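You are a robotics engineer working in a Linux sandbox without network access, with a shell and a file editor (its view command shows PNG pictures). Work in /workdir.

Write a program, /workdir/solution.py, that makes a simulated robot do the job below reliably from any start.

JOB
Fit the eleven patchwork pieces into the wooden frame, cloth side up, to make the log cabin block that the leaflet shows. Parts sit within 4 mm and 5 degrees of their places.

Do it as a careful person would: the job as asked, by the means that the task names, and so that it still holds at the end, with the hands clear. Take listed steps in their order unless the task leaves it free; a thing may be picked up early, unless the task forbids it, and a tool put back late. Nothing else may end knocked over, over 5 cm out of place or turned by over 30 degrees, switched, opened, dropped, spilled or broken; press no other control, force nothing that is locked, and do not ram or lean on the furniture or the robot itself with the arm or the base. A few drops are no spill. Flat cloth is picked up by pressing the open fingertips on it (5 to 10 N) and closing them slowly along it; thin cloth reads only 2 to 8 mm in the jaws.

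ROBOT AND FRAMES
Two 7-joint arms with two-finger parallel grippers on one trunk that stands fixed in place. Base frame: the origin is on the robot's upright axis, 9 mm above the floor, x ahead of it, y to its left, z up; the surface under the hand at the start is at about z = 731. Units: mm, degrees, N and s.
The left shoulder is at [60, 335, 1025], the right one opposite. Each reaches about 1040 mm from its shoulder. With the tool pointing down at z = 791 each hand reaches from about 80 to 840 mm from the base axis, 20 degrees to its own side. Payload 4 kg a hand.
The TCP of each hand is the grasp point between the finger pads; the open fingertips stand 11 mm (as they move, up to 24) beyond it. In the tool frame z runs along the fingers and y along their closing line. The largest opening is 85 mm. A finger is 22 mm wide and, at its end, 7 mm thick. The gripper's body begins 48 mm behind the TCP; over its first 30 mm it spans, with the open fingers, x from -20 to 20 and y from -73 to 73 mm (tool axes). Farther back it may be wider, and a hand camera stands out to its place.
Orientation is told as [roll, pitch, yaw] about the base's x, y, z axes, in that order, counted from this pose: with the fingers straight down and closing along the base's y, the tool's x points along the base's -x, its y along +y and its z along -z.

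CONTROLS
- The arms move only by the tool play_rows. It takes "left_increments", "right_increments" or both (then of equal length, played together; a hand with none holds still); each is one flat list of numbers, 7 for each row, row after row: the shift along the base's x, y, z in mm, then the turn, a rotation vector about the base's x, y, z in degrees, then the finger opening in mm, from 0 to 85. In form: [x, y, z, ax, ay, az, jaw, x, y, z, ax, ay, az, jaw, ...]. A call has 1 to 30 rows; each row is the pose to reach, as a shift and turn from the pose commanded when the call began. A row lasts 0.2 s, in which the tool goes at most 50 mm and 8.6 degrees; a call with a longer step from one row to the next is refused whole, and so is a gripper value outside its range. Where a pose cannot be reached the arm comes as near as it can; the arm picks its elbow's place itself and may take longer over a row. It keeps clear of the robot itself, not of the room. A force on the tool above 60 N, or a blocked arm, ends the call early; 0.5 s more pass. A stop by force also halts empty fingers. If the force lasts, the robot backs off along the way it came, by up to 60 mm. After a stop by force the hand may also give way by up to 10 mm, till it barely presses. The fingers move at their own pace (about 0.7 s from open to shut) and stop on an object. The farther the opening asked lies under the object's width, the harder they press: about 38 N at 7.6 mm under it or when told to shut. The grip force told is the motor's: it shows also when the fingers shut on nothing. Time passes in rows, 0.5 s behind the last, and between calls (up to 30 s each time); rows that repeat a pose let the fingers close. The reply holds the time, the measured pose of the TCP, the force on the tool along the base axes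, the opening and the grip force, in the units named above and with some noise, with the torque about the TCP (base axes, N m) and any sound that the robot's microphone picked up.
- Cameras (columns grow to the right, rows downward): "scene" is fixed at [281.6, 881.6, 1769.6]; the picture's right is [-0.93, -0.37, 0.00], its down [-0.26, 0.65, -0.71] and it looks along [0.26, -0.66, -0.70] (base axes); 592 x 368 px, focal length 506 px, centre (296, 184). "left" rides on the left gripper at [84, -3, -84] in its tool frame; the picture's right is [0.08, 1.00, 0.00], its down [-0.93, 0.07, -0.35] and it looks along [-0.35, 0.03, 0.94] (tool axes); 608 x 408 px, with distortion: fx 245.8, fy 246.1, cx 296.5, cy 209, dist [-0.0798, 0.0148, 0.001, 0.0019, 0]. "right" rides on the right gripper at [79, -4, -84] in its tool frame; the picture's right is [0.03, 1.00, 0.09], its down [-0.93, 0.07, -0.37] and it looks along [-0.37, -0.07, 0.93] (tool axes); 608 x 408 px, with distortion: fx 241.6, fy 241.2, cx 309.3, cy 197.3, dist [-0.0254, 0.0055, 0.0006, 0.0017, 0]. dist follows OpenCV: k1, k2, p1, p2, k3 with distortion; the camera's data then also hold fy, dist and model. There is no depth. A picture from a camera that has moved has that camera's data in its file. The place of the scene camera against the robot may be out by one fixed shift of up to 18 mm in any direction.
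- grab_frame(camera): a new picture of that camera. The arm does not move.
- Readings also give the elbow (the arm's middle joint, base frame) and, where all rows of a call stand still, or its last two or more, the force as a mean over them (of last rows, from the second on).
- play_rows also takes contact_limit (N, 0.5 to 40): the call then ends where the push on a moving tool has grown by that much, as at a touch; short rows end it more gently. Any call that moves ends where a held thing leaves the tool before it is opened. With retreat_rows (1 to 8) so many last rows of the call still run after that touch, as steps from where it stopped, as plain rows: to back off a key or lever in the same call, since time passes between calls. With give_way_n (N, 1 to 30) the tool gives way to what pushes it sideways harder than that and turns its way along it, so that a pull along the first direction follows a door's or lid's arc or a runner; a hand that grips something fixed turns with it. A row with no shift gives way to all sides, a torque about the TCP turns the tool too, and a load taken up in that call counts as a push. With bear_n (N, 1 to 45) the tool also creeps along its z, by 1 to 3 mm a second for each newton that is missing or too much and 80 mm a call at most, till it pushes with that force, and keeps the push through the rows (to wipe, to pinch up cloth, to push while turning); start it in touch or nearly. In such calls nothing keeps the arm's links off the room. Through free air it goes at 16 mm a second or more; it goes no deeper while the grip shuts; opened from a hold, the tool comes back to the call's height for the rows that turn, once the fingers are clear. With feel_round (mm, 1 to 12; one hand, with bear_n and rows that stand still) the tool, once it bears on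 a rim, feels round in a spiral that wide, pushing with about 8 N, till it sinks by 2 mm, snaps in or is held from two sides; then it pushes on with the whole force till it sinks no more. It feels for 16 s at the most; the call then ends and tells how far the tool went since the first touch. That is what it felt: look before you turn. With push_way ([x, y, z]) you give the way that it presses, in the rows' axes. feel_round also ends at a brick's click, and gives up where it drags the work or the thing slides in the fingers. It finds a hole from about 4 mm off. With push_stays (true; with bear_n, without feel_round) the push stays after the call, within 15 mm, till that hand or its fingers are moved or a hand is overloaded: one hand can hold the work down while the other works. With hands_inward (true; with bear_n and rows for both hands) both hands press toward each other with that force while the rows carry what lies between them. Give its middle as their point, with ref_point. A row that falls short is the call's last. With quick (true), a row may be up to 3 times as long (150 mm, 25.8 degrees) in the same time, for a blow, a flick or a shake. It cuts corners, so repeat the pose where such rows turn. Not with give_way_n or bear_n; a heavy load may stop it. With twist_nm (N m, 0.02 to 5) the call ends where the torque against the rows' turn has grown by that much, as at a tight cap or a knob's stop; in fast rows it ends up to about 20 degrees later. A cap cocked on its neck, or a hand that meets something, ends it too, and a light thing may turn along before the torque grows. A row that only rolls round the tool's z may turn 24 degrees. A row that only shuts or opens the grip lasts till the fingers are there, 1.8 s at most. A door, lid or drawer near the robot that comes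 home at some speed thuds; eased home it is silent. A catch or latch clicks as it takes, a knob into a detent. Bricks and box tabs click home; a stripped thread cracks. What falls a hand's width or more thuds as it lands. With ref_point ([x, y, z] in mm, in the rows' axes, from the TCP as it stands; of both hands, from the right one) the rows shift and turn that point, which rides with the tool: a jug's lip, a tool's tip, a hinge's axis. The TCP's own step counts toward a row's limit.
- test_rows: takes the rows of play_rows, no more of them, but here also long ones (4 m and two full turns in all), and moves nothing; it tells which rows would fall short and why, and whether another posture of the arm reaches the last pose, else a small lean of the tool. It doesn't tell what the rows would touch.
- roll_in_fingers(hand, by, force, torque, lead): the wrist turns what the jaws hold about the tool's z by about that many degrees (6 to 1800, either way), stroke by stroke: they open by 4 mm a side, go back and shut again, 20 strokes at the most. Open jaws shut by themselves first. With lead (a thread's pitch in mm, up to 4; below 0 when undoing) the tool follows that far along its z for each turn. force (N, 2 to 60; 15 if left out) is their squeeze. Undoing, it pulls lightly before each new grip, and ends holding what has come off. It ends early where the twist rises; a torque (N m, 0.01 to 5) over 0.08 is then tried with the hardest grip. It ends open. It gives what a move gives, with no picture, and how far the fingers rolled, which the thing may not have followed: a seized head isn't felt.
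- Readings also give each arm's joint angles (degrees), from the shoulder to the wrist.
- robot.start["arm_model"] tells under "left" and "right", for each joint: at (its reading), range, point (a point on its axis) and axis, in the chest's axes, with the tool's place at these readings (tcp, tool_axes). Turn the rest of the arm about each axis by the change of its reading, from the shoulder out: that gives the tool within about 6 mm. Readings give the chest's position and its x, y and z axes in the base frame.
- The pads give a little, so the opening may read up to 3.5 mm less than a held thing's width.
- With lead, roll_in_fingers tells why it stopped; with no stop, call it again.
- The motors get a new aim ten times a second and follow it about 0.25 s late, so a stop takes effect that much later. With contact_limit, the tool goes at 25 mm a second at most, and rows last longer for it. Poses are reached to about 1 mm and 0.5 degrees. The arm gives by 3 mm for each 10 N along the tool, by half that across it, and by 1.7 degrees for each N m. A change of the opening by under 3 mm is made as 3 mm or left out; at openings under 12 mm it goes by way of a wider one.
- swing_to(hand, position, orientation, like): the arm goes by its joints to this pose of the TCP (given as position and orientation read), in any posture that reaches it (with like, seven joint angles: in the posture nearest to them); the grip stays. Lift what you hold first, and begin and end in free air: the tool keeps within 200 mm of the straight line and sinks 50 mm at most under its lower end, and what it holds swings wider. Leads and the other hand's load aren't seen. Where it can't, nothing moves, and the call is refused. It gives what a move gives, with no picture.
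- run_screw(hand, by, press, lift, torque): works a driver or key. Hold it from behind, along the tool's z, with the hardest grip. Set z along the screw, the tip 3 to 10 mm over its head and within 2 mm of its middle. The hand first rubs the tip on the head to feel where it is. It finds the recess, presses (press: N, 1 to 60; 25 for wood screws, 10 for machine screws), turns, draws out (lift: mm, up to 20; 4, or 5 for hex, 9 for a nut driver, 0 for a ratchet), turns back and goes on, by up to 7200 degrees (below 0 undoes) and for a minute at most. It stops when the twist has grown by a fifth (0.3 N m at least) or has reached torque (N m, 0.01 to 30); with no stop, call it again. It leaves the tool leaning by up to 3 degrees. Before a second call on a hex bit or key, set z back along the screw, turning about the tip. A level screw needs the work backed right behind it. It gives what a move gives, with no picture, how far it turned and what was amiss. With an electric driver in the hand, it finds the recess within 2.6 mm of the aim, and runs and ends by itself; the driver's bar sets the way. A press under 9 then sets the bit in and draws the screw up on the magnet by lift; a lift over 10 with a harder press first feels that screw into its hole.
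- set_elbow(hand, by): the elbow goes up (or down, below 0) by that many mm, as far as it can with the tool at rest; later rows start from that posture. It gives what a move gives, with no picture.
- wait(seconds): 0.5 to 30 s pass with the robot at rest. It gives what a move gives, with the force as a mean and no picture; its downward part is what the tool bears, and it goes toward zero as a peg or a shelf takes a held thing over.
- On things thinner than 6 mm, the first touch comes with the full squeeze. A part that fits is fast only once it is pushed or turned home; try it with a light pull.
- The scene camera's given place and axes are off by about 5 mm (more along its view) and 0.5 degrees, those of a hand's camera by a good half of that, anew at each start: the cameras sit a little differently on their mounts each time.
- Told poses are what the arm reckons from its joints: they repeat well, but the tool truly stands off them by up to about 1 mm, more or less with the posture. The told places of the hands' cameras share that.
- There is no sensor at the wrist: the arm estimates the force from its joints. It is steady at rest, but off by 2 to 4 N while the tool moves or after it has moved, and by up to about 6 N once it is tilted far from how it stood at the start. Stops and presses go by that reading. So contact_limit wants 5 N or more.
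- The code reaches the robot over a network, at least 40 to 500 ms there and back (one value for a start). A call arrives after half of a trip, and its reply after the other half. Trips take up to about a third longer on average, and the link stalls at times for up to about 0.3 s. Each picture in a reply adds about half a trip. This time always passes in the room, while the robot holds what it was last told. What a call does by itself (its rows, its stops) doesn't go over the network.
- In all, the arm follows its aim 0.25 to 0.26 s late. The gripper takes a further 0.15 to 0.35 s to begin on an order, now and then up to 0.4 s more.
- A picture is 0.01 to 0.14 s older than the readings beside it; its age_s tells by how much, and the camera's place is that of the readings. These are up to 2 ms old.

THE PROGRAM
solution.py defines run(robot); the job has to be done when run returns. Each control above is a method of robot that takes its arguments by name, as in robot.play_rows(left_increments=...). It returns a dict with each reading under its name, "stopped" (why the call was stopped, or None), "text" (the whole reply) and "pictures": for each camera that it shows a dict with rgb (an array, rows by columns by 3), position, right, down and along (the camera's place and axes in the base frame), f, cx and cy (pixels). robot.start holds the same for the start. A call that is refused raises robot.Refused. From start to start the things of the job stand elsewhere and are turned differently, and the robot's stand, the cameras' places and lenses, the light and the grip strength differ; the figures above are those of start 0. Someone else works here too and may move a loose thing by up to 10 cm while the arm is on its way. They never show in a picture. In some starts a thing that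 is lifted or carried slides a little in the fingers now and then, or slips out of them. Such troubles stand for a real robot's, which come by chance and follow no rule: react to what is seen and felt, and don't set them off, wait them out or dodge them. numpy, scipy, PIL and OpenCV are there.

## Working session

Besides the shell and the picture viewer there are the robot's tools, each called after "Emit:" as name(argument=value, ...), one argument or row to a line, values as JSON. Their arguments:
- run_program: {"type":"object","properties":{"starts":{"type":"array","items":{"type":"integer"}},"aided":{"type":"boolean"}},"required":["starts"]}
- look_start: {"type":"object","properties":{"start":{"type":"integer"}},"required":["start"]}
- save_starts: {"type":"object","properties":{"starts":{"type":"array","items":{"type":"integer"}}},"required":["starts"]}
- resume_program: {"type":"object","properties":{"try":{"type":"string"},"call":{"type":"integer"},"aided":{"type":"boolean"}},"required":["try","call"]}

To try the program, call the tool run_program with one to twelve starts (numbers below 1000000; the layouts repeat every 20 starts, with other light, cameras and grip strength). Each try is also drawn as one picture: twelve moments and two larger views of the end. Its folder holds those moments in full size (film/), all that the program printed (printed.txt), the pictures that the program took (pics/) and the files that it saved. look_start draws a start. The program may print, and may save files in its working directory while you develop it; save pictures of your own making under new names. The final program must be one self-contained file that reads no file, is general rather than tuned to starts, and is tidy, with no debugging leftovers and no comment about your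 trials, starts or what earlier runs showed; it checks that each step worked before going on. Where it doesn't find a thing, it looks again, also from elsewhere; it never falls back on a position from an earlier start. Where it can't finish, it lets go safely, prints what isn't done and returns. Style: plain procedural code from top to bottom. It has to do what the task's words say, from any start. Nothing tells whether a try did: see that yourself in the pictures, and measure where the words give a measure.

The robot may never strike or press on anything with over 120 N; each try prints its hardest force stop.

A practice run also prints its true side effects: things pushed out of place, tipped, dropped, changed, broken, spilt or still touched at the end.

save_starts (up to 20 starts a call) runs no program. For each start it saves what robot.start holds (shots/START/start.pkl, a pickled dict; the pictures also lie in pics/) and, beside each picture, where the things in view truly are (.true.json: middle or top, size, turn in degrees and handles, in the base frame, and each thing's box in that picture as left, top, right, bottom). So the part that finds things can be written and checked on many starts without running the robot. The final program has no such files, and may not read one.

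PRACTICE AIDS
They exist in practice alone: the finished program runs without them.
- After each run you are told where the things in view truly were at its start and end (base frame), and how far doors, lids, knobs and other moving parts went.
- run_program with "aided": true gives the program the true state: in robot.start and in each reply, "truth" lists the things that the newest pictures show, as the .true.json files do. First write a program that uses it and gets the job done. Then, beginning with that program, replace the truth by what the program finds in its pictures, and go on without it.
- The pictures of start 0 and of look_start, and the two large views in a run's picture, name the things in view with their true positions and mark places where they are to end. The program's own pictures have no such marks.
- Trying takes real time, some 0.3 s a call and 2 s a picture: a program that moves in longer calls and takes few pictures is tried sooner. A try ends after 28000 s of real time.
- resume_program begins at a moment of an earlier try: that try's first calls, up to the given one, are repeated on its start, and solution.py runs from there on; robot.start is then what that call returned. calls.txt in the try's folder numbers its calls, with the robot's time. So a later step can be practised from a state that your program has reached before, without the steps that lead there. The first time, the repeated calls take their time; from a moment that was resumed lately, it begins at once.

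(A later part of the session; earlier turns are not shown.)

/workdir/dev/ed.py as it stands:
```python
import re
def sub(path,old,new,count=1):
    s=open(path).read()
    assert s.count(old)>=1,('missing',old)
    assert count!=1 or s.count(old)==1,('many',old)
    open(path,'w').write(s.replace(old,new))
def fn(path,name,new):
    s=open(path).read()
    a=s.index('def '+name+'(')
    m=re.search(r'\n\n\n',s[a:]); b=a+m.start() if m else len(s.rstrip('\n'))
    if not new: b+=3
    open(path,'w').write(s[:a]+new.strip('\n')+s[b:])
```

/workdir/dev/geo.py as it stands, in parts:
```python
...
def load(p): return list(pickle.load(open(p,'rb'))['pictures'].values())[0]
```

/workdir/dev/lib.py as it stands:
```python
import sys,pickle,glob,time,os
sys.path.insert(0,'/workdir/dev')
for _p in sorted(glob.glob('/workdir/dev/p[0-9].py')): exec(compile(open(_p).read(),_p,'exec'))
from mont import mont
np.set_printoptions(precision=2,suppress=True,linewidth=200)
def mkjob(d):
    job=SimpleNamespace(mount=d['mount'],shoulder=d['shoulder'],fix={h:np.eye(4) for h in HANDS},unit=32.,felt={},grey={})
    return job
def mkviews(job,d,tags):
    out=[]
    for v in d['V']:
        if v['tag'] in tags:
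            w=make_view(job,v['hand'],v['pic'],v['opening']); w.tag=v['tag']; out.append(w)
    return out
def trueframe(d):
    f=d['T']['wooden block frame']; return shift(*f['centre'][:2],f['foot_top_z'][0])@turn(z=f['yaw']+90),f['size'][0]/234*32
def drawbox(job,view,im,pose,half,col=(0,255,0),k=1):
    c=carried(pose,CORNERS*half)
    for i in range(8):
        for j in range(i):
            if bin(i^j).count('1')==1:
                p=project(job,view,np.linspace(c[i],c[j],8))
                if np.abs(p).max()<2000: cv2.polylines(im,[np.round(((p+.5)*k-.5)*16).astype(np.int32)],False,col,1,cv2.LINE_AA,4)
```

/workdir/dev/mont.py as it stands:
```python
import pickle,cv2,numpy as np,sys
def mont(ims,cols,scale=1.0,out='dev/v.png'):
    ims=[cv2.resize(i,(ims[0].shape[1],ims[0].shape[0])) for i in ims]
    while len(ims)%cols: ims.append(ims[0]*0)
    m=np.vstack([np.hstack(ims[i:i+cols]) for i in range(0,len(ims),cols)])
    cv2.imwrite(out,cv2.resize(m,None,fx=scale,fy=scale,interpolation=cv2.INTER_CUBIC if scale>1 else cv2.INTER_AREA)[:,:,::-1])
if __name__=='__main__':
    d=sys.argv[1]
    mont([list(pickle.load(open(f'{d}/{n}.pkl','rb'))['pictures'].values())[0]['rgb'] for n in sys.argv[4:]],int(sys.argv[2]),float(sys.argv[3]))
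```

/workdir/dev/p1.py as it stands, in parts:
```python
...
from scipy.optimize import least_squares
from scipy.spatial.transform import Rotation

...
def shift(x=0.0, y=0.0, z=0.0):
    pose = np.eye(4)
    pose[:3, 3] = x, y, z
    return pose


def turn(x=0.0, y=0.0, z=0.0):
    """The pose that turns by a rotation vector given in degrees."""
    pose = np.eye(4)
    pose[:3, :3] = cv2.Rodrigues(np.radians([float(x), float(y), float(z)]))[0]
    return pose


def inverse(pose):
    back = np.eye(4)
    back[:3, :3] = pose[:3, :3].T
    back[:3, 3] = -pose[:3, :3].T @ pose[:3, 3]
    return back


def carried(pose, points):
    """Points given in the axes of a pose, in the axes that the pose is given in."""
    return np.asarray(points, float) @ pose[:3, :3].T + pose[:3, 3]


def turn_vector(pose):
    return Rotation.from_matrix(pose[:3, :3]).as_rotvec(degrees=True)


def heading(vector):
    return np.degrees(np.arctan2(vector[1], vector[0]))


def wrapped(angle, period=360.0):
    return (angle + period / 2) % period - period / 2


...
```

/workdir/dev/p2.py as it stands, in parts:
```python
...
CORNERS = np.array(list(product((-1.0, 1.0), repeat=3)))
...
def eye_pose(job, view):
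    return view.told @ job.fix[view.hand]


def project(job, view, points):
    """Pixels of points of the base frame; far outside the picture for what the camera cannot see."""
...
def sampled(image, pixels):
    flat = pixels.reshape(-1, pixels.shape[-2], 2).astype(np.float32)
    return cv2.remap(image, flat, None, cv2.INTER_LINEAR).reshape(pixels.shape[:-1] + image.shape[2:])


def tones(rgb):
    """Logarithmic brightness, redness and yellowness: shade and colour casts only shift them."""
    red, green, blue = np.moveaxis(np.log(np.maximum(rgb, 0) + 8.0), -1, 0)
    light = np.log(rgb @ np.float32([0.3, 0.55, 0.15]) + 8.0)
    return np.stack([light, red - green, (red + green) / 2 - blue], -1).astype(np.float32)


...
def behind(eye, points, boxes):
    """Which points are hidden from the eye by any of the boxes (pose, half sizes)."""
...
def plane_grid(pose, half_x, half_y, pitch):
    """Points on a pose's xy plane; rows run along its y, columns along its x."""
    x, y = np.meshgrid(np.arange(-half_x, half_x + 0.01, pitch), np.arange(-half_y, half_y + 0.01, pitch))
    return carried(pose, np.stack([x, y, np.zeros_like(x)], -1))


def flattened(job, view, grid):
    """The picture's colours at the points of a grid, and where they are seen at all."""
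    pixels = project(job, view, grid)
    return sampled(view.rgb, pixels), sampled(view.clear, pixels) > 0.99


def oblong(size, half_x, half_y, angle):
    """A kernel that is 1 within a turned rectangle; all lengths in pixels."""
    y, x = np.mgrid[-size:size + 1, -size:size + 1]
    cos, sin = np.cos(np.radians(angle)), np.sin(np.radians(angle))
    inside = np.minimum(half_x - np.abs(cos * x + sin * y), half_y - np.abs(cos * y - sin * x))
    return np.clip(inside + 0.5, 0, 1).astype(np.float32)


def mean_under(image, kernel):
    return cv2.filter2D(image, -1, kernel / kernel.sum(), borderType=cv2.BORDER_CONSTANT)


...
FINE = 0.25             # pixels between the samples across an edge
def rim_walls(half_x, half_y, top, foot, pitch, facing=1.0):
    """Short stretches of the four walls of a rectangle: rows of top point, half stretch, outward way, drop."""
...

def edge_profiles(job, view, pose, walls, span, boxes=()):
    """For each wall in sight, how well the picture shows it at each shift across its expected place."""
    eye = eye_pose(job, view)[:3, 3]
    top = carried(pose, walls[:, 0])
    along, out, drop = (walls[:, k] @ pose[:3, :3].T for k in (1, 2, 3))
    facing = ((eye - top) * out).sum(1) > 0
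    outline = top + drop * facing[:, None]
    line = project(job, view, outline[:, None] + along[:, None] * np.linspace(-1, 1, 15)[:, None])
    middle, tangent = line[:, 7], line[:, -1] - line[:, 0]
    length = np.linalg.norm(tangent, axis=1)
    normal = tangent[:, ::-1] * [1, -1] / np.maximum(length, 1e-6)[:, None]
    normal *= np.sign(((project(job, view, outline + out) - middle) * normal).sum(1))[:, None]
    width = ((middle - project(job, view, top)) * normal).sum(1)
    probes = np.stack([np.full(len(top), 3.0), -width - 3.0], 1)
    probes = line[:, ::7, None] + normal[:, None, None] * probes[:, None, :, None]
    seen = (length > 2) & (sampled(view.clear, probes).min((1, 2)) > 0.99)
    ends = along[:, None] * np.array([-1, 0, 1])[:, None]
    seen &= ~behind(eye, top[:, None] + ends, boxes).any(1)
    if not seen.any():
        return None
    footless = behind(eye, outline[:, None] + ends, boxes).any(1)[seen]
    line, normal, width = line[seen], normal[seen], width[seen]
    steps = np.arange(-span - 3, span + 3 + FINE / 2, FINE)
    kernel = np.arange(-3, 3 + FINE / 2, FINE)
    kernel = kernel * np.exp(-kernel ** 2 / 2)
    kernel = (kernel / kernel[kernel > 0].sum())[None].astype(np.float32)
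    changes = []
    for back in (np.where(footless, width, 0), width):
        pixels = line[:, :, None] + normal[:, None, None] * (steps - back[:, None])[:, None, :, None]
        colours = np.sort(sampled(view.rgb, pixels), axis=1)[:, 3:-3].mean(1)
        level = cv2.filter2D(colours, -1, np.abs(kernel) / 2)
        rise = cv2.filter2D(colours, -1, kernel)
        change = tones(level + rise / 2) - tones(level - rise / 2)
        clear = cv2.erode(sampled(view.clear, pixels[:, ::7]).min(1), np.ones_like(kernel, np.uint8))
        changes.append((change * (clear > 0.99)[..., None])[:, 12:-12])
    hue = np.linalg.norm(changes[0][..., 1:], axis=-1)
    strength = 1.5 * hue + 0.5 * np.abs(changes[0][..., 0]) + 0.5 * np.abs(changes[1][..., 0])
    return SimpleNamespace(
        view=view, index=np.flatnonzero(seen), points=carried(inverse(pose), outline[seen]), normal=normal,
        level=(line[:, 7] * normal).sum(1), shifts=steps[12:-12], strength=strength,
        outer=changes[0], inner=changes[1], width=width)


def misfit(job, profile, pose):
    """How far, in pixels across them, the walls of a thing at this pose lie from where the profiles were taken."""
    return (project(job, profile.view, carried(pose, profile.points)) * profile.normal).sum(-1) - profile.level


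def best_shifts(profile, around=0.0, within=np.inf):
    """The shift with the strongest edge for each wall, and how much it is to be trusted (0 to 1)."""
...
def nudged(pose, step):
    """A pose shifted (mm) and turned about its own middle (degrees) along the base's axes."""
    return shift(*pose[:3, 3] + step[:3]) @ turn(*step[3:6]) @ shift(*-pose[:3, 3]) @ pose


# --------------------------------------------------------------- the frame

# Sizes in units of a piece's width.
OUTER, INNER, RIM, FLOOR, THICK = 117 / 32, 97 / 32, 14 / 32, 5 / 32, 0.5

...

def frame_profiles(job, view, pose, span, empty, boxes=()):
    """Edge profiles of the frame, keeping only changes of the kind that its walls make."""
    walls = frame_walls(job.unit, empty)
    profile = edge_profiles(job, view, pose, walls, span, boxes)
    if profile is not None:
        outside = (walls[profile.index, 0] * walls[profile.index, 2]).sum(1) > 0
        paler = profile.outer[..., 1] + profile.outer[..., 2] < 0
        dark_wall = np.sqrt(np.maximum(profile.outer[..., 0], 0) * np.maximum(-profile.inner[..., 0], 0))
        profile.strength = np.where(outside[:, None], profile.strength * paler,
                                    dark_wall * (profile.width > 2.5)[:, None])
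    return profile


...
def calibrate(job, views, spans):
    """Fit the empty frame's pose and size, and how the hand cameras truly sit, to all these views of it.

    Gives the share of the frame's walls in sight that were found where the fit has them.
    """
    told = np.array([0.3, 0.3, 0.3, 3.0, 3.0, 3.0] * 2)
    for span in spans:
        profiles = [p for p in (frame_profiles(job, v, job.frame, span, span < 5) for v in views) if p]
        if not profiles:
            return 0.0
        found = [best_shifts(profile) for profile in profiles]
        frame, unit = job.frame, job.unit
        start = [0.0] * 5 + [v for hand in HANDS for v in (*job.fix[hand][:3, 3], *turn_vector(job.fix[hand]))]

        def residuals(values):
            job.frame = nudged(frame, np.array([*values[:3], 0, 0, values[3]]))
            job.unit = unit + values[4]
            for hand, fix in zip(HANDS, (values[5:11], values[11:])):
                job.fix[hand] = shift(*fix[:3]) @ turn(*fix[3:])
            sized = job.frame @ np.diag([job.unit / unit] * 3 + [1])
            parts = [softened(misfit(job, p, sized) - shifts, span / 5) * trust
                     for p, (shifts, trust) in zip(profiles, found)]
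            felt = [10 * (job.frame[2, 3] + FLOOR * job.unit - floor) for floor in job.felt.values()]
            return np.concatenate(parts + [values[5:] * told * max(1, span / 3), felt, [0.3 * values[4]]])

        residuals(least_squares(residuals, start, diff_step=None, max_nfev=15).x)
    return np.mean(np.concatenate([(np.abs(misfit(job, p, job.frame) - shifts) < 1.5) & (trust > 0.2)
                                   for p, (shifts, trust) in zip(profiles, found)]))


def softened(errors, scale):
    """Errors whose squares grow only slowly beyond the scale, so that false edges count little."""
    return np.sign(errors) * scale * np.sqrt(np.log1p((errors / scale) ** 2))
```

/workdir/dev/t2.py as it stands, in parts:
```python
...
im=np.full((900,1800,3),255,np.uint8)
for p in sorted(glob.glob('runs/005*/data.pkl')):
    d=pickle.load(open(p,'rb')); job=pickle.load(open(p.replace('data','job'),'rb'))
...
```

View /workdir/dev/v.png

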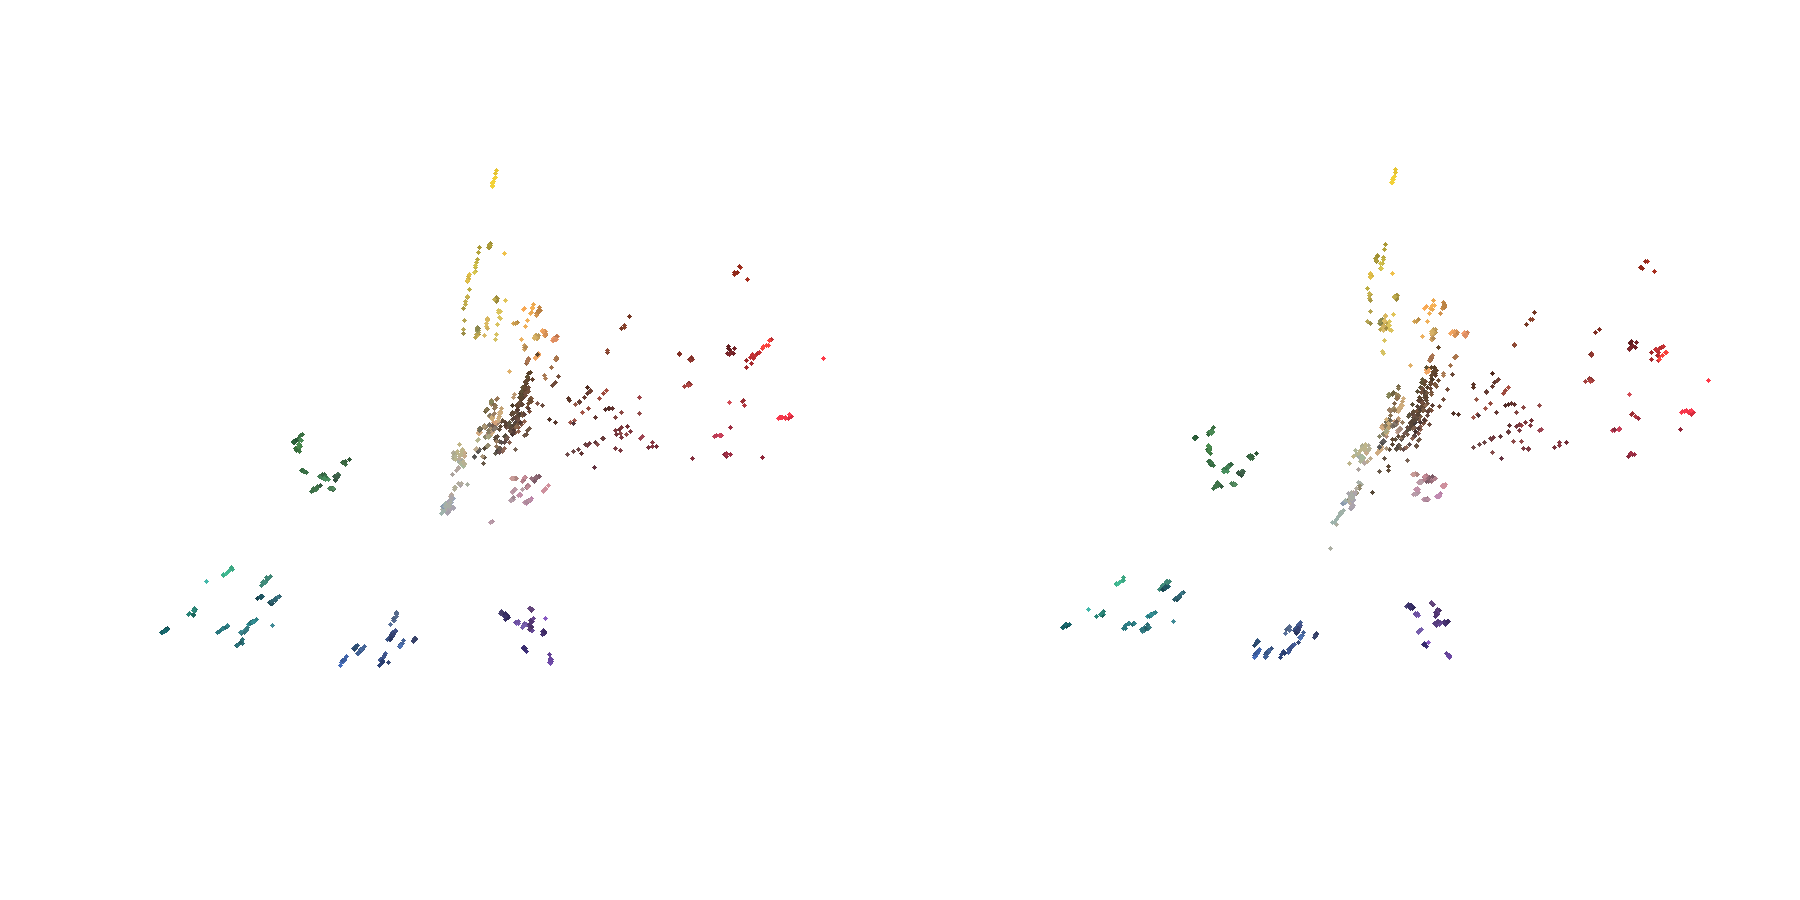

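```bash
cd /workdir/dev && python3 - <<'E'
from ed import *
fn('p2.py','softened','')
sub('p2.py','''        changes.append((change * (clear > 0.99)[..., None])[:, 12:-12])
''','''        changes.append((change * (clear > 0.99)[..., None])[:, 12:-12])
        insides.append(tones(level - rise / 2)[:, 12:-12] - job.grey[view.hand])
''')
sub('p2.py','    changes = []\n','    changes, insides = [], []\n')
sub('p2.py','outer=changes[0], inner=changes[1], width=width)','outer=changes[0], inner=changes[1], insides=insides, width=width)')
sub('p2.py','''

# --------------------------------------------------------------- the frame
''','''

def softened(errors, scale):
    """Errors whose squares grow only slowly beyond the scale, so that false edges count little."""
    return np.sign(errors) * scale * np.sqrt(np.log1p((errors / scale) ** 2))


def slopes(job, profile, pose):
    """Pixels by which each wall shifts for a unit of each of the six nudges."""
    return np.stack([misfit(job, profile, nudged(pose, step)) for step in np.eye(6)]) - misfit(job, profile, pose)


def voted(job, pose, profiles, steps):
    """The pose, nudged by the one of the steps that lays its walls on the strongest edges."""
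    votes = np.zeros(len(steps))
    for profile in profiles:
        worth = cv2.GaussianBlur(profile.strength / (profile.strength + 0.3), (9, 1), 2.0)
        worth = np.pad(worth, ((0, 0), (1, 1)))
        columns = np.round((steps @ slopes(job, profile, pose) - profile.shifts[0]) / FINE).astype(int) + 1
        votes += worth[np.arange(len(worth)), np.clip(columns, 0, worth.shape[1] - 1)].sum(1)
    return nudged(pose, steps[(votes - 1e-3 * np.abs(steps).sum(1)).argmax()])


def level_steps(far, angle, count=9):
    """A lattice of nudges along the table and about the upright."""
    spread = np.linspace(-1, 1, 2 * count + 1)
    return np.array([(far * x, far * y, 0, 0, 0, angle * a) for x, y, a in product(spread, spread, spread[1::2])])


def snapped(job, pose, profiles, stiffness, within=2.0):
    """The pose that fits the edges near it best; stiffness says how little each nudge may be used."""
    if not profiles:
        return pose
    matrix = np.hstack([slopes(job, profile, pose) for profile in profiles]).T
    present = [misfit(job, profile, pose) for profile in profiles]
    found = [best_shifts(profile, now, within) for profile, now in zip(profiles, present)]
    wanted = np.concatenate([shifts for shifts, _ in found]) - np.concatenate(present)
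    trust, step = np.concatenate([trust for _, trust in found]), np.zeros(6)
    for scale in (within, within / 2, 0.6, 0.5, 0.5):
        weights = trust / (1 + ((matrix @ step - wanted) / scale) ** 2)
        step = np.linalg.solve(matrix.T * weights @ matrix + np.diag(np.square(stiffness)), matrix.T * weights @ wanted)
    return nudged(pose, step)


def support(job, pose, profiles):
    """For each wall in sight: its number, and how clearly an edge lies where the pose has it (0 to 1)."""
    if not profiles:
        return np.zeros(0, int), np.zeros(0)
    return (np.concatenate([profile.index for profile in profiles]),
            np.concatenate([best_shifts(profile, misfit(job, profile, pose), 1.25)[1] for profile in profiles]))


LEVEL = np.array([0.2, 0.2, 100, 100, 100, 0.2])
FREE = np.array([0.2, 0.2, 0.4, 0.15, 0.15, 0.15])


# --------------------------------------------------------------- the frame
''')
sub('p2.py','''def frame_profiles(job, view, pose, span, empty, boxes=()):''','''def frame_profiles(job, views, pose, span, empty, boxes=()):''')
sub('p2.py','''    profile = edge_profiles(job, view, pose, walls, span, boxes)
    if profile is not None:
''','''    profiles = edge_profiles(job, views, pose, walls, span, boxes)
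    for profile in profiles:
''')
sub('p2.py','''[:, None])
    return profile
''','''[:, None])
    return profiles
''')
sub('p2.py','def edge_profiles(job, view, pose, walls, span, boxes=()):','def edge_profile(job, view, pose, walls, span, boxes):')
sub('p2.py','''def misfit(''','''def edge_profiles(job, views, pose, walls, span, boxes=()):
    return [profile for profile in (edge_profile(job, view, pose, walls, span, boxes) for view in views) if profile]


def misfit(''')
sub('p2.py','[p for p in (frame_profiles(job, v, job.frame, span, span < 5) for v in views) if p]','frame_profiles(job, views, job.frame, span, span < 5)')
sub('p2.py',', diff_step=None','')
s=open('p2.py').read().rstrip('\n')+'\n'; open('p2.py','w').write(s)
E
cat > p3.py <<'E'


# --------------------------------------------- the board and its surroundings

BOARD = np.array([163.0, 378.0, 4.5])      # half sizes
PANEL = 52.0                               # half width of the leaflet's picture of the block from above

# Length in units, and redness and yellowness against grey, of each cloth.
CLOTHS = {
    "beige": (6, 0.14, 0.26), "orange": (5, 0.34, 0.62), "purple": (5, 0.29, -0.49),
    "blue": (4, -0.27, -0.58), "white": (4, -0.01, -0.03), "pink": (3, 0.29, 0.03),
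    "teal": (3, -0.82, -0.43), "green": (2, -0.51, 0.12), "yellow": (2, 0.13, 0.83),
    "cream": (1, 0.04, 0.16), "red": (1, 1.11, 0.47),
}
LENGTH = {name: cloth[0] for name, cloth in CLOTHS.items()}


def likeness(name, tone):
    """How well tones (against grey) suit a cloth, 0 to 1. Its hue is held to more closely than its strength."""
    cloth = np.float32(CLOTHS[name][1:])
    strength = np.linalg.norm(cloth)
    along = tone[..., 1:] @ (cloth / strength) - strength
    across = tone[..., 1:] @ (cloth[::-1] * np.float32([1, -1]) / strength)
    return np.exp(-0.5 * (along / (0.06 + 0.25 * strength)) ** 2 - 0.5 * (across / (0.04 + 0.2 * strength)) ** 2)


def find_board(job, views):
    """The board under the frame, by the outer side of its red edge."""
    pose, walls = job.frame, rim_walls(BOARD[0], BOARD[1], 0, -2 * BOARD[2], 25)
    for span in (16, 5):
        profiles = edge_profiles(job, views, pose, walls, span)
        for profile in profiles:
            profile.strength = np.maximum(-profile.outer[..., 1], 0)
        pose = snapped(job, voted(job, pose, profiles, level_steps(1.2 * span, 0.2 * span)), profiles, LEVEL)
    job.board = pose


def spirals():
    """All ways to lay the block: lists, from the outside in, of (length, middle, outward way) in units."""
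    for quarter, sense in product(range(4), (1, -1)):
        low, high, places = np.array([-3.0, -3.0]), np.array([3.0, 3.0]), []
        for step in range(len(CLOTHS)):
            out = np.round(turn(z=90 * (quarter + sense * step))[:2, 0])
            size = high - low
            places.append((round(size @ np.abs(out[::-1])), (low + high) / 2 + out * (size - 1) / 2, out))
            low, high = low - np.minimum(out, 0), high - np.maximum(out, 0)
        yield places


def find_panel(job, views):
    """The leaflet's picture of the block from above: a dark square band on white, upright on the leaning sheet."""
    pitch, best, pose = 1.5, 0.25, None
    sheet = job.board @ shift(BOARD[0] + 30, 0, -2 * BOARD[2]) @ turn(y=-62)
    grid = plane_grid(sheet @ shift(x=140), 190, 380, pitch)
    for view in views:
        rgb, seen = flattened(job, view, grid)
        light = tones(rgb)[..., 0]
        for half in PANEL * np.arange(0.88, 1.13, 0.03) / pitch:
            hole, square, around = (oblong(46, h, h, 0) for h in (half * INNER / OUTER, half, half + 3))
            score = mean_under(light, around - square) - mean_under(light, square - hole)
            score -= np.sqrt(np.abs(mean_under(light ** 2, square - hole) - mean_under(light, square - hole) ** 2))
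            score *= mean_under(seen.astype(np.float32), around) > 0.999
            if score.max() > best:
                best, spot = score.max(), grid[np.unravel_index(score.argmax(), score.shape)]
                eye = eye_pose(job, view)[:3, 3]
                pose = sheet.copy()
                pose[:3, 3] = eye + (spot - eye) * PANEL / (half * pitch)
    if pose is None:
        return None
    for span in (5, 3, 2):
        profiles = edge_profiles(job, views, pose, rim_walls(PANEL, PANEL, 0, 0, 13), span)
        for profile in profiles:
            profile.strength = np.maximum(profile.outer[..., 0], 0)
        pose = snapped(job, pose, profiles, np.array([0.2, 0.2, 0.2, 3, 1, 0.3]), span)
    return pose if support(job, pose, profiles)[1].mean() > 0.6 else None


def read_leaflet(job, views):
    """Note where the leaflet stands and which piece it shows where. Tells whether it could be read."""
    panel = find_panel(job, views)
    if panel is None:
        return False
    unit = PANEL / OUTER

    def tone_at(middle, half):
        grid = plane_grid(panel @ shift(*middle * unit), *half * unit, 1.0)
        shares = [(view, *flattened(job, view, grid)) for view in views]
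        shares = [tones(rgb[seen].mean(0)) - job.grey[view.hand] for view, rgb, seen in shares if seen.all()]
        return np.mean(shares, 0) if shares else np.full(3, np.nan)

    margins = [tone_at(np.array(way) * (OUTER + 0.25), np.array([0.1, 0.1])) for way in ((0, 1), (0, -1), (-1, 0))]
    paper, readings = np.median(margins, 0), []
    for places in spirals():
        seen = [tone_at(middle, np.abs(out[::-1]) * (length - 1) / 2 + 0.3) - paper for length, middle, out in places]
        names = []
        for length in range(6, 0, -1):
            pair = [name for name in CLOTHS if LENGTH[name] == length]
            names += max((pair, pair[::-1]), key=lambda order: sum(map(likeness, order, seen[len(names):])))
        readings.append((np.nan_to_num(np.mean(list(map(likeness, names, seen)))), names, places))
    readings.sort(key=lambda reading: -reading[0])
    job.dbg = [r[0] for r in readings[:2]]  # DBG
    if readings[0][0] < 0.5 or readings[0][0] < readings[1][0] + 0.1:
        return False
    _, names, places = readings[0]
    job.places = {name: (middle, out) for name, (_, middle, out) in zip(names, places)}
    job.leaflet = (panel @ shift(82, 135, -3), np.array([150.0, 212.0, 3.0]))
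    return True


def frame_boxes(job):
    """The floor and the four bars of the frame."""
    unit = job.unit
    bar = np.array([(OUTER - INNER) / 2, OUTER, RIM / 2]) * unit
    boxes = [(job.frame @ shift(z=FLOOR * unit / 2), np.array([INNER, INNER, FLOOR / 2]) * unit)]
    return boxes + [(job.frame @ turn(z=angle) @ shift((OUTER + INNER) / 2 * unit, 0, bar[2]), bar)
                    for angle in (0, 90, 180, 270)]


def piece_boxes(job, without=None):
    return [(piece.pose, piece.half) for name, piece in job.pieces.items() if name != without]


def fixed_boxes(job):
    """Table, board and frame."""
    table = (job.board @ shift(z=-2 * BOARD[2] - 50), np.array([900.0, 900.0, 50.0]))
    return [table, (job.board @ shift(z=-BOARD[2]), BOARD)] + frame_boxes(job)


def find_clutter(job, views):
    """Note where other things stand beside the board: whatever no view shows as bare table."""
    pitch = 5.0
    grid = plane_grid(job.board @ shift(50, 0, -2 * BOARD[2]), 350, 700, pitch)
    bare, coloured = np.zeros(grid.shape[:2], bool), np.zeros(grid.shape[:2], bool)
    known = [(pose, half + 6) for pose, half in fixed_boxes(job)[1:] + piece_boxes(job) + [job.leaflet]]
    for view in views:
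        rgb, seen = flattened(job, view, grid)
        seen &= ~behind(eye_pose(job, view)[:3, 3], grid, known)
        strength = np.linalg.norm((tones(rgb) - job.grey[view.hand])[..., 1:], axis=-1)
        bare |= seen & (strength < 0.22)
        coloured |= seen & (strength > 0.35)
    taken = cv2.morphologyEx((coloured & ~bare).astype(np.uint8), cv2.MORPH_OPEN, np.ones((7, 7), np.uint8))
    count, labels, stats, _ = cv2.connectedComponentsWithStats(taken)
    job.clutter = []
    for label in range(1, count):
        (x, y), (length, width), angle = cv2.minAreaRect(grid[labels == label][:, :2].astype(np.float32))
        height = 60.0 if stats[label, cv2.CC_STAT_AREA] * pitch ** 2 < 9000 else 350.0
        if min(length, width) > 1.6 * job.unit:
            job.clutter.append((shift(x, y, grid[0, 0, 2] + height / 2) @ turn(z=angle),
                                np.array([length, width, height]) / 2))


# -------------------------------------------------------------- the pieces

def half_sizes(job, name, on_edge=False):
    across = (THICK, 1.0) if on_edge else (1.0, THICK)
    return np.array([LENGTH[name], *across]) * job.unit / 2


def heights(points, boxes):
    """The height of the highest top face of the boxes over or under each point."""
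    highest = np.full(len(points), -np.inf)
    for pose, half in boxes:
        local, up = carried(inverse(pose), points), pose[2, :3]
        rise = (half[2] - local[:, 2]) / up[2]
        inside = (np.abs(local[:, :2] + rise[:, None] * up[:2]) <= half[:2]).all(1)
        highest = np.where(inside, np.maximum(highest, points[:, 2] + rise), highest)
    return highest


def resting(pose, half, boxes):
    """The ways in which a piece can rest on the boxes about here: level, or leaning on something."""
    flat = shift(*pose[:2, 3]) @ turn(z=heading(pose[:3, 0]))
    x, y = np.meshgrid(np.linspace(-half[0], half[0], 33), np.linspace(-half[1], half[1], 13))
    spots = np.stack([x.ravel(), y.ravel(), np.zeros(x.size)], 1)
    poses = []
    for inset in (0.0, 5.0):
        ground = spots * [1 - inset / half[0], 1 - inset / half[1], 1]
        ground[:, 2] = heights(carried(flat, ground), boxes)
        planes = ConvexHull(np.vstack([ground, [0, 0, 0]])).equations
        planes = planes[planes[:, 2] > 0.6]
        for centre in ((0, 0), (5, 0), (-5, 0), (0, 5), (0, -5)):
            plane = planes[(-(planes[:, :2] @ centre + planes[:, 3]) / planes[:, 2]).argmin()]
            sine = np.hypot(*plane[:2])
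            lean = np.array([-plane[1], plane[0]]) / max(sine, 1e-9) * np.degrees(np.arcsin(sine))
            rest = flat @ shift(z=(half[2] - plane[3]) / plane[2]) @ turn(*lean)
            if not any(abs(rest[2, 3] - other[2, 3]) < 1.5 and np.abs((rest - other)[2, :2] * half[:2]).max() < 1.5
                       for other in poses):
                poses.append(rest)
    return poses


def piece_walls(half):
    return rim_walls(half[0], half[1], half[2], -half[2], 12)


def piece_profiles(job, name, views, pose, half, span, boxes):
    """Edge profiles of a piece, keeping the changes that have its colour on their inner side."""
    profiles = edge_profiles(job, views, pose, piece_walls(half), span, boxes)
    for profile in profiles:
        inside, top = (likeness(name, tone) for tone in profile.insides)
        outside = likeness(name, profile.insides[0] + profile.outer)
        profile.strength = profile.strength * np.clip(3 * top, 0.1, 1) * np.clip(1.3 + 2 * (inside - outside), 0.1, 1)
    return profiles


def conviction(job, name, views, pose, half, boxes):
    """How surely the views show the piece at this pose, 0 to 1: edges on all sides, and its colour on top."""
    index, clear = support(job, pose, piece_profiles(job, name, views, pose, half, 2, boxes))
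    outward = piece_walls(half)[index, 2]
    sides = [clear[outward @ way > 0.5] for way in ((1, 0, 0), (-1, 0, 0), (0, 1, 0), (0, -1, 0))]
    sides = [side.mean() if len(side) else 0.35 for side in sides]
    colours = []
    for view, cell in product(views, np.arange(LENGTH[name]) - (LENGTH[name] - 1) / 2):
        grid = plane_grid(pose @ shift(cell * job.unit, 0, half[2]), job.unit / 2 - 3, half[1] - 3, 2.0)
        rgb, seen = flattened(job, view, grid)
        if seen.mean() > 0.6 and not behind(eye_pose(job, view)[:3, 3], grid[::4, ::4], boxes).any():
            colours.append(likeness(name, tones(rgb[seen].mean(0)) - job.grey[view.hand]))
    return (np.mean(sides) + min(sides) / 2) / 1.5 * np.clip(2.5 * np.array(colours), 0, 1).mean() if colours else 0.0


def fit_piece(job, name, views, guess, far=10.0, on_edge=False):
    """The piece as the views show it within so many mm of a guess: pose, half sizes, conviction, whether level."""
    half = half_sizes(job, name, on_edge)
    under = fixed_boxes(job) + [(p.pose, p.half) for other, p in job.pieces.items() if other != name and p.level]
    boxes = [(pose, size - 1.0) for pose, size in frame_boxes(job)[1:] + piece_boxes(job, name)
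             if np.linalg.norm(pose[:2, 3] - guess[:2, 3]) < half[0] + size.max() + 60]
    spots = carried(guess, np.array([[-1, 0, 0], [0, 0, 0], [1, 0, 0]]) * half)
    views = [view for view in views if sampled(view.clear, project(job, view, spots)).any()]
    views = sorted(views, key=lambda view: np.linalg.norm(view.told[:3, 3] - guess[:3, 3]))[:4]
    best = SimpleNamespace(pose=guess, half=half, conviction=0.0, level=True)
    for pose in resting(guess, half, under) if views else []:
        level = pose[2, 2] > 0.9998
        for reach in (far, 3.0):
            span = np.ceil(1.2 * reach * views[0].focal[0] / np.linalg.norm(views[0].told[:3, 3] - pose[:3, 3])) + 2
            profiles = piece_profiles(job, name, views, pose, half, span, boxes if reach < 5 else ())
            pose = voted(job, pose, profiles, level_steps(reach, min(18.0, 40 * reach / half[0])))
            pose = snapped(job, pose, profiles, LEVEL if level else FREE)
        sure = conviction(job, name, views, pose, half, boxes) * (1.0 if level else 0.93)
        corners = carried(pose, CORNERS * half)[:, 2]
        if min(np.abs(carried(rest, CORNERS * half)[:, 2] - corners).max() for rest in resting(pose, half, under)) > 4:
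            sure *= 0.8
        if sure > best.conviction and (level or np.ptp(corners[::2]) > 4):
            best = SimpleNamespace(pose=pose, half=half, conviction=sure, level=level)
    return best


def outline_maps(job, views, grid, pitch):
    """Tones on a level grid and their changes along its columns and rows, mostly from the view most overhead."""
    total, weights = np.zeros(grid.shape[:2] + (9,), np.float32), np.zeros(grid.shape[:2] + (1,), np.float32)
    for view in views:
        eye = eye_pose(job, view)[:3, 3]
        pixels = project(job, view, grid)
        seen = (sampled(view.clear, pixels) > 0.99) & ~behind(eye, grid, [job.leaflet])
        seen = cv2.erode(seen.astype(np.uint8), np.ones((5, 5), np.uint8))
        rgb = cv2.GaussianBlur(view.rgb, (0, 0), 0.4 * pitch * view.focal[0] / (eye[2] - grid[0, 0, 2]))
        tone = tones(sampled(rgb, pixels)) - job.grey[view.hand]
        distance = np.linalg.norm(grid - eye, axis=-1)
        weight = (seen * ((eye[2] - grid[..., 2]) / distance) ** 12 * (300 / distance) ** 4)[..., None]
        total += weight * np.dstack([tone, 2 * np.gradient(tone, axis=1), 2 * np.gradient(tone, axis=0)])
        weights += weight
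    return np.split(total / np.maximum(weights, 1e-20), 3, axis=-1)


def likely_places(job, names, views, area, half_x, half_y, on_edge=False):
    """For each of the pieces, the few poses within an area at which outlines and colours suit it best."""
    pitch = job.unit / 16
    wide, tall = half_sizes(job, names[0], on_edge)[1:]
    grid = plane_grid(area @ shift(z=2 * tall), half_x, half_y, pitch)
    tone, by_column, by_row = outline_maps(job, views, grid, pitch)
    size = tone.shape[1::-1]
    colour = {name: np.clip(2.5 * likeness(name, cv2.GaussianBlur(tone, (0, 0), 0.3 * wide / pitch)), 0, 1)
              for name in names}
    best = {name: np.zeros(tone.shape[:2] + (2,), np.float32) for name in names}

    def moved(image, way):
        return cv2.warpAffine(image, np.float32([[1, 0, -way[0]], [0, 1, -way[1]]]), size, flags=cv2.INTER_NEAREST)

    def edges(normal, half_length):
        change = by_column * np.float32(normal[0]) + by_row * np.float32(normal[1])
        change = mean_under(change, oblong(8, 0.5, half_length, heading(normal)))
        change = np.sqrt(change ** 2 @ np.float32([1, 2, 2]))
        return cv2.dilate(change / (change + 0.12), np.ones((2, 2), np.uint8))

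    for angle in np.arange(0, 180, 3.0):
        along, across = turn(z=angle)[:2, :2].T
        flanks, ends = edges(across, 7), edges(along, wide / pitch - 1)
        flanks = np.sqrt(moved(flanks, across * wide / pitch) * moved(flanks, -across * wide / pitch))
        for name in names:
            length = LENGTH[name]
            cells = flanks * colour[name]
            score = np.mean([moved(cells, along * (16 * k - 8 * (length - 1))) for k in range(length)], 0)
            score *= np.sqrt(moved(ends, along * 8 * length) * moved(ends, -along * 8 * length))
            better = score > best[name][..., 0]
            best[name][better] = np.stack([score[better], np.full(better.sum(), angle)], 1)
    places = {name: [] for name in names}
    for name in names:
        score = best[name][..., 0].copy()
        while len(places[name]) < 4 and score.max() > max(0.06, 0.45 * best[name][..., 0].max()):
            row, column = np.unravel_index(score.argmax(), score.shape)
            angle = heading(area[:3, 0]) + best[name][row, column, 1]
            places[name].append(shift(*grid[row, column]) @ turn(z=angle) @ shift(z=-tall))
            cv2.circle(score, (int(column), int(row)), 7, 0, -1)
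    return places


SURE = 0.5


def search_pieces(job, names, views, area, half_x, half_y, on_edge=False):
    """Look for these pieces in an area and note those that are found."""
    found = []
    for name, guesses in likely_places(job, names, views, area, half_x, half_y, on_edge).items():
        for guess in guesses:
            found.append((name, fit_piece(job, name, views, guess, on_edge=on_edge)))
    job.dbg = found  # DBG
    for name, piece in sorted(found, key=lambda entry: -entry[1].conviction - 0.03 * LENGTH[entry[0]]):
        core = carried(piece.pose, np.linspace([4 - piece.half[0], 0, 0], [piece.half[0] - 4, 0, 0], 20))
        if piece.conviction > SURE and name not in job.pieces and clearance(core, piece_boxes(job)).min() > 0:
            job.pieces[name] = piece


def clearance(points, boxes):
    """How far each point is from the nearest of the boxes; below zero inside one."""
    nearest = np.full(np.shape(points)[:-1], np.inf)
    for pose, half in boxes:
        beyond = np.abs(carried(inverse(pose), points)) - half
        nearest = np.minimum(nearest, np.linalg.norm(np.maximum(beyond, 0), axis=-1) + np.minimum(beyond.max(-1), 0))
    return nearest
E
sed -i 's/^from scipy.spatial.transform/from scipy.spatial import ConvexHull\nfrom scipy.spatial.transform/' p1.py
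cat >> lib.py <<'E'
def truth_of(T,n): return [t for k,t in T.items() if k.startswith(n+' patch')][0]
def err(T,n,pc):
    t=truth_of(T,n); P=pc.pose
    return np.r_[P[:3,3]-t['centre'],wrapped(heading(P[:3,0])-t['yaw'],90 if LENGTH[n]==1 else 180),np.degrees(np.arccos(min(1,P[2,2])))-t['tilt']]
E
cat > t3.py <<'E'
from lib import *
for p in sorted(glob.glob('runs/005*/data.pkl')):
    d=pickle.load(open(p,'rb')); job=pickle.load(open(p.replace('data','job'),'rb')); job.unit+=.1; t=time.time(); job.pieces={}
    V=mkviews(job,d,('first','survey','calib'))
    find_board(job,V); e=inverse(job.frame)@job.board
    L=mkviews(job,d,('first','leaf'))
    ok=read_leaflet(job,L); tl=d['T']['log cabin leaflet']; LP=shift(*tl['centre'])@turn(z=tl['yaw']+90)
    print(p,'board',e[:2,3],round(heading(e[:3,0]),2),'leaf',ok,np.array(job.dbg),list(job.places)==list(CLOTHS),job.places['orange'][0],(inverse(LP)@job.leaflet[0])[:3,3],turn_vector(inverse(LP)@job.leaflet[0]@turn(y=62)),round(time.time()-t,1))
    search_pieces(job,list(CLOTHS),V,job.board,300,540)
    good=[];bad=[]
    for n,pc in job.dbg:
        e=err(d['T'],n,pc)
        if np.abs(e[:2]).max()>6 and pc.conviction>.35: bad.append((n,round(float(pc.conviction),2)))
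    for n in CLOTHS:
        if n not in job.pieces: print('   MISSING',n,[(round(float(pc.conviction),2),err(d['T'],n,pc)) for m,pc in job.dbg if m==n]); continue
        pc=job.pieces[n]; e=err(d['T'],n,pc)
        if np.abs(e[:3]).max()>1.5 or np.abs(e[3:]).max()>2 or pc.conviction<.75: print('   ',n,round(pc.conviction,2),e,truth_of(d['T'],n)['tilt'])
    find_clutter(job,V)
    print('    false',bad,round(time.time()-t,1),[((inverse(job.board)@a)[:2,3].round(),b.round()) for a,b in job.clutter])
    job.dbg=None; pickle.dump(job,open(p.replace('data','job2'),'wb'))
E
cd ..; python3 dev/t3.py
```

```text
runs/005_start0/data.pkl board [0.19 0.3 ] 0.09 leaf True [0.87 0.44] True [ 0.5 -2.5] [-23.13  -0.04  -2.33] [0.13 0.72 0.94] 1.8
    blue 0.6 [-0.07  1.54 -0.08 -0.36  0.01] 0
    teal 0.65 [ 0.11 -1.27 -0.06  1.8   0.01] 0
    cream 0.62 [ 0.25  0.13 -0.09 -3.33  0.01] 0
    red 0.67 [ 1.61 -0.26 -0.1   0.59  0.01] 0
    false [('yellow', 0.44), ('cream', 0.47)] 10.5 [(array([ 255., -565.]), array([135., 145., 175.]))]
runs/005_start14/data.pkl board [0.27 0.38] 0.06 leaf True [0.86 0.44] True [ 0.5 -2.5] [-22.79   0.06  -2.14] [0.29 0.95 1.39] 1.7
   MISSING teal [(0.3, array([-0.81, -1.34, -1.06,  0.8 ,  0.01])), (0.3, array([-0.76, -1.34, -1.06,  0.82,  0.01]))]
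    green 0.68 [-0.13 -0.64 -1.05  0.73  0.01] 0
   MISSING red [(0.33, array([ 2.28, -0.67, -1.07,  0.19,  0.01])), (0.4, array([ 3.5 ,  0.69,  1.79, -7.48, 32.44])), (0.35, array([ 4.21, -2.2 ,  2.47, 20.7 , 24.88])), (0.29, array([ 3.84,  0.49, -1.07, 36.06,  0.01]))]
    false [('beige', 0.46), ('beige', 0.38), ('blue', 0.58), ('blue', 0.57), ('white', 0.44), ('yellow', 0.43), ('yellow', 0.37), ('cream', 0.46), ('cream', 0.53)] 10.4 [(array([ 249., -584.]), array([ 91., 174., 175.]))]
runs/005_start21/data.pkl board [ 0.19 -0.12] 0.04 leaf True [0.83 0.42] True [ 0.5 -2.5] [-24.45  -0.27  -0.88] [0.29 0.23 1.18] 1.7
    orange 0.74 [-0.34 -0.35 -2.03  0.65  3.75] 7
    teal 0.5 [ 0.74 -0.59  0.12  1.56  0.  ] 0
    false [('yellow', 0.5), ('yellow', 0.41), ('cream', 0.48)] 10.6 [(array([ 235., -598.]), array([103., 165., 175.]))]
runs/005_start22/data.pkl board [0.2  0.25] 0.01 leaf True [0.9  0.45] True [ 0.5 -2.5] [-21.57   0.64  -2.55] [0.04 0.93 0.29] 1.6
    beige 0.92 [-0.15  0.28 -1.71  0.02  5.41] 7
    teal 0.63 [-0.19  0.86 -0.98  1.44  0.01] 0
    yellow 0.6 [-0.19  0.55 -0.99 -0.51  0.01] 0
    red 0.71 [-0.44  1.14 -1.   -0.26  0.01] 0
    false [('beige', 0.36), ('green', 0.46), ('yellow', 0.52), ('yellow', 0.59)] 10.0 [(array([ 238., -585.]), array([115., 163., 175.]))]
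runs/005_start23/data.pkl board [-0.14  0.84] 0.11 leaf True [0.54 0.28] True [ 0.5 -2.5] [-22.41   0.77  -1.13] [0.21 0.64 0.77] 1.6
    purple 1.0 [ 1.83  1.51 -0.47  0.18  0.  ] 0
    teal 0.51 [-1.83 -0.22 -0.46 -4.29  0.  ] 0
    yellow 0.89 [-0.2  -0.01  1.37 -3.39  0.34] 17
    red 0.71 [387.71 291.02  -9.45  21.8    0.  ] 0
    false [('beige', 0.47), ('blue', 0.44), ('yellow', 0.55), ('yellow', 0.59), ('red', 0.71)] 9.8 [(array([ 248., -598.]), array([153., 103., 175.]))]
runs/005_start24/data.pkl board [ 0.05 -0.14] -0.03 leaf True [0.9  0.45] True [ 0.5 -2.5] [-23.07   0.05  -0.92] [0.16 0.26 0.1 ] 1.6
    beige 0.91 [ 0.48 -0.72 -2.16  0.16  4.4 ] 10
    blue 0.63 [ 0.39  0.21  0.52 -0.25  0.01] 0
   MISSING teal [(0.41, array([0.46, 0.57, 0.52, 1.5 , 0.01])), (0.39, array([ 1.91,  9.66,  0.52, -0.11,  0.01])), (0.3, array([10.14, -0.15,  0.52,  0.04,  0.01]))]
    false [('white', 0.38), ('teal', 0.39)] 10.5 [(array([ 251., -589.]), array([ 95., 169., 175.])), (array([320., 523.]), array([25., 27., 30.]))]
runs/005_start27/data.pkl board [0.4  0.65] -0.12 leaf True [0.69 0.33] True [ 0.5 -2.5] [-21.19   0.46  -1.77] [0.04 1.25 0.46] 1.6
    beige 0.73 [-0.28 -0.64 -2.76 -0.29  6.97] 9
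    orange 0.59 [-0.16 -0.65  0.94 -0.91  2.42] 26
    teal 0.66 [ 0.47  0.16 -0.46  0.15  0.01] 0
    yellow 0.71 [-0.24 -0.22 -0.48  0.72  0.01] 0
    red 0.75 [ 0.04 -0.12 -0.49  2.64  0.01] 0
    false [('beige', 0.36), ('blue', 0.57), ('yellow', 0.55), ('yellow', 0.55), ('cream', 0.48), ('cream', 0.53)] 10.2 [(array([ 250., -585.]), array([150., 115., 175.]))]
runs/005_start30/data.pkl board [ 0.1  -0.24] 0.02 leaf True [0.86 0.43] True [ 0.5 -2.5] [-26.9    1.59  -1.19] [0.47 0.25 1.76] 1.6
    teal 0.71 [-0.26 -0.01 -0.98 -0.09  0.  ] 0
    green 0.61 [ 0.1   0.81 -0.98  1.89  0.  ] 0
    yellow 0.83 [  0.71  -1.07  -4.97   1.6  -20.  ] 20
   MISSING cream [(0.26, array([164.73, 521.96,   2.42,  11.96,  -0.65])), (0.54, array([ 151.48, -204.09,    4.02,    0.23,  -23.  ])), (0.4, array([ 212.94, -209.87,    4.02,    1.02,  -23.  ])), (0.61, array([ 299.66, -218.58,    4.02,    1.36,  -23.  ]))]
    false [('beige', 0.53), ('yellow', 0.47), ('yellow', 0.42), ('cream', 0.54), ('cream', 0.4), ('cream', 0.61)] 10.1 [(array([ 245., -600.]), array([155., 100., 175.]))]
runs/005_start31/data.pkl board [0.27 0.71] 0.06 leaf True [0.87 0.43] True [ 0.5 -2.5] [-19.47   1.08  -3.2 ] [-0.03  1.4  -0.09] 1.6
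    purple 0.95 [ 0.35  1.75 -0.23 -0.15  0.01] 0
    white 0.89 [ 0.54  1.8  -0.47  0.08  0.42] 6
    teal 0.73 [ 0.86  0.42 -0.23 -0.32  0.01] 0
    yellow 0.93 [-0.38  1.3   0.27  0.22  2.84] 15
    cream 0.63 [ 0.84  1.18 -0.25  0.46  0.01] 0
    red 0.72 [ 0.55  1.1  -0.24  0.69  0.01] 0
    false [('beige', 0.51), ('orange', 0.47), ('blue', 0.61), ('green', 0.48), ('yellow', 0.62), ('yellow', 0.67), ('yellow', 0.66), ('red', 0.52), ('red', 0.4), ('red', 0.42)] 9.7 [(array([ 250., -610.]), array([150.,  90., 175.]))]
runs/005_start8/data.pkl board [0.22 0.35] 0.11 leaf True [0.64 0.29] True [ 0.5 -2.5] [-24.49   0.69  -1.44] [ 0.21 -0.06 -0.02] 1.6
    blue 0.62 [-0.49  0.42 -0.43 -0.03  0.  ] 0
   MISSING teal [(0.34, array([-0.3 ,  0.69, -0.42, -0.47,  0.  ])), (0.34, array([-0.29,  0.62, -0.42, -0.45,  0.  ])), (0.35, array([-5.56, -1.85,  4.95, -8.85,  8.99])), (0.49, array([-9.85, -3.04,  7.19, -4.57,  9.96]))]
    red 0.56 [435.84 284.4   -9.4   -0.19   0.  ] 0
    false [('orange', 0.47), ('orange', 0.48), ('pink', 0.4), ('teal', 0.49), ('yellow', 0.54), ('red', 0.56), ('red', 0.53), ('red', 0.54)] 10.0 [(array([ 223., -595.]), array([105., 178., 175.]))]
```

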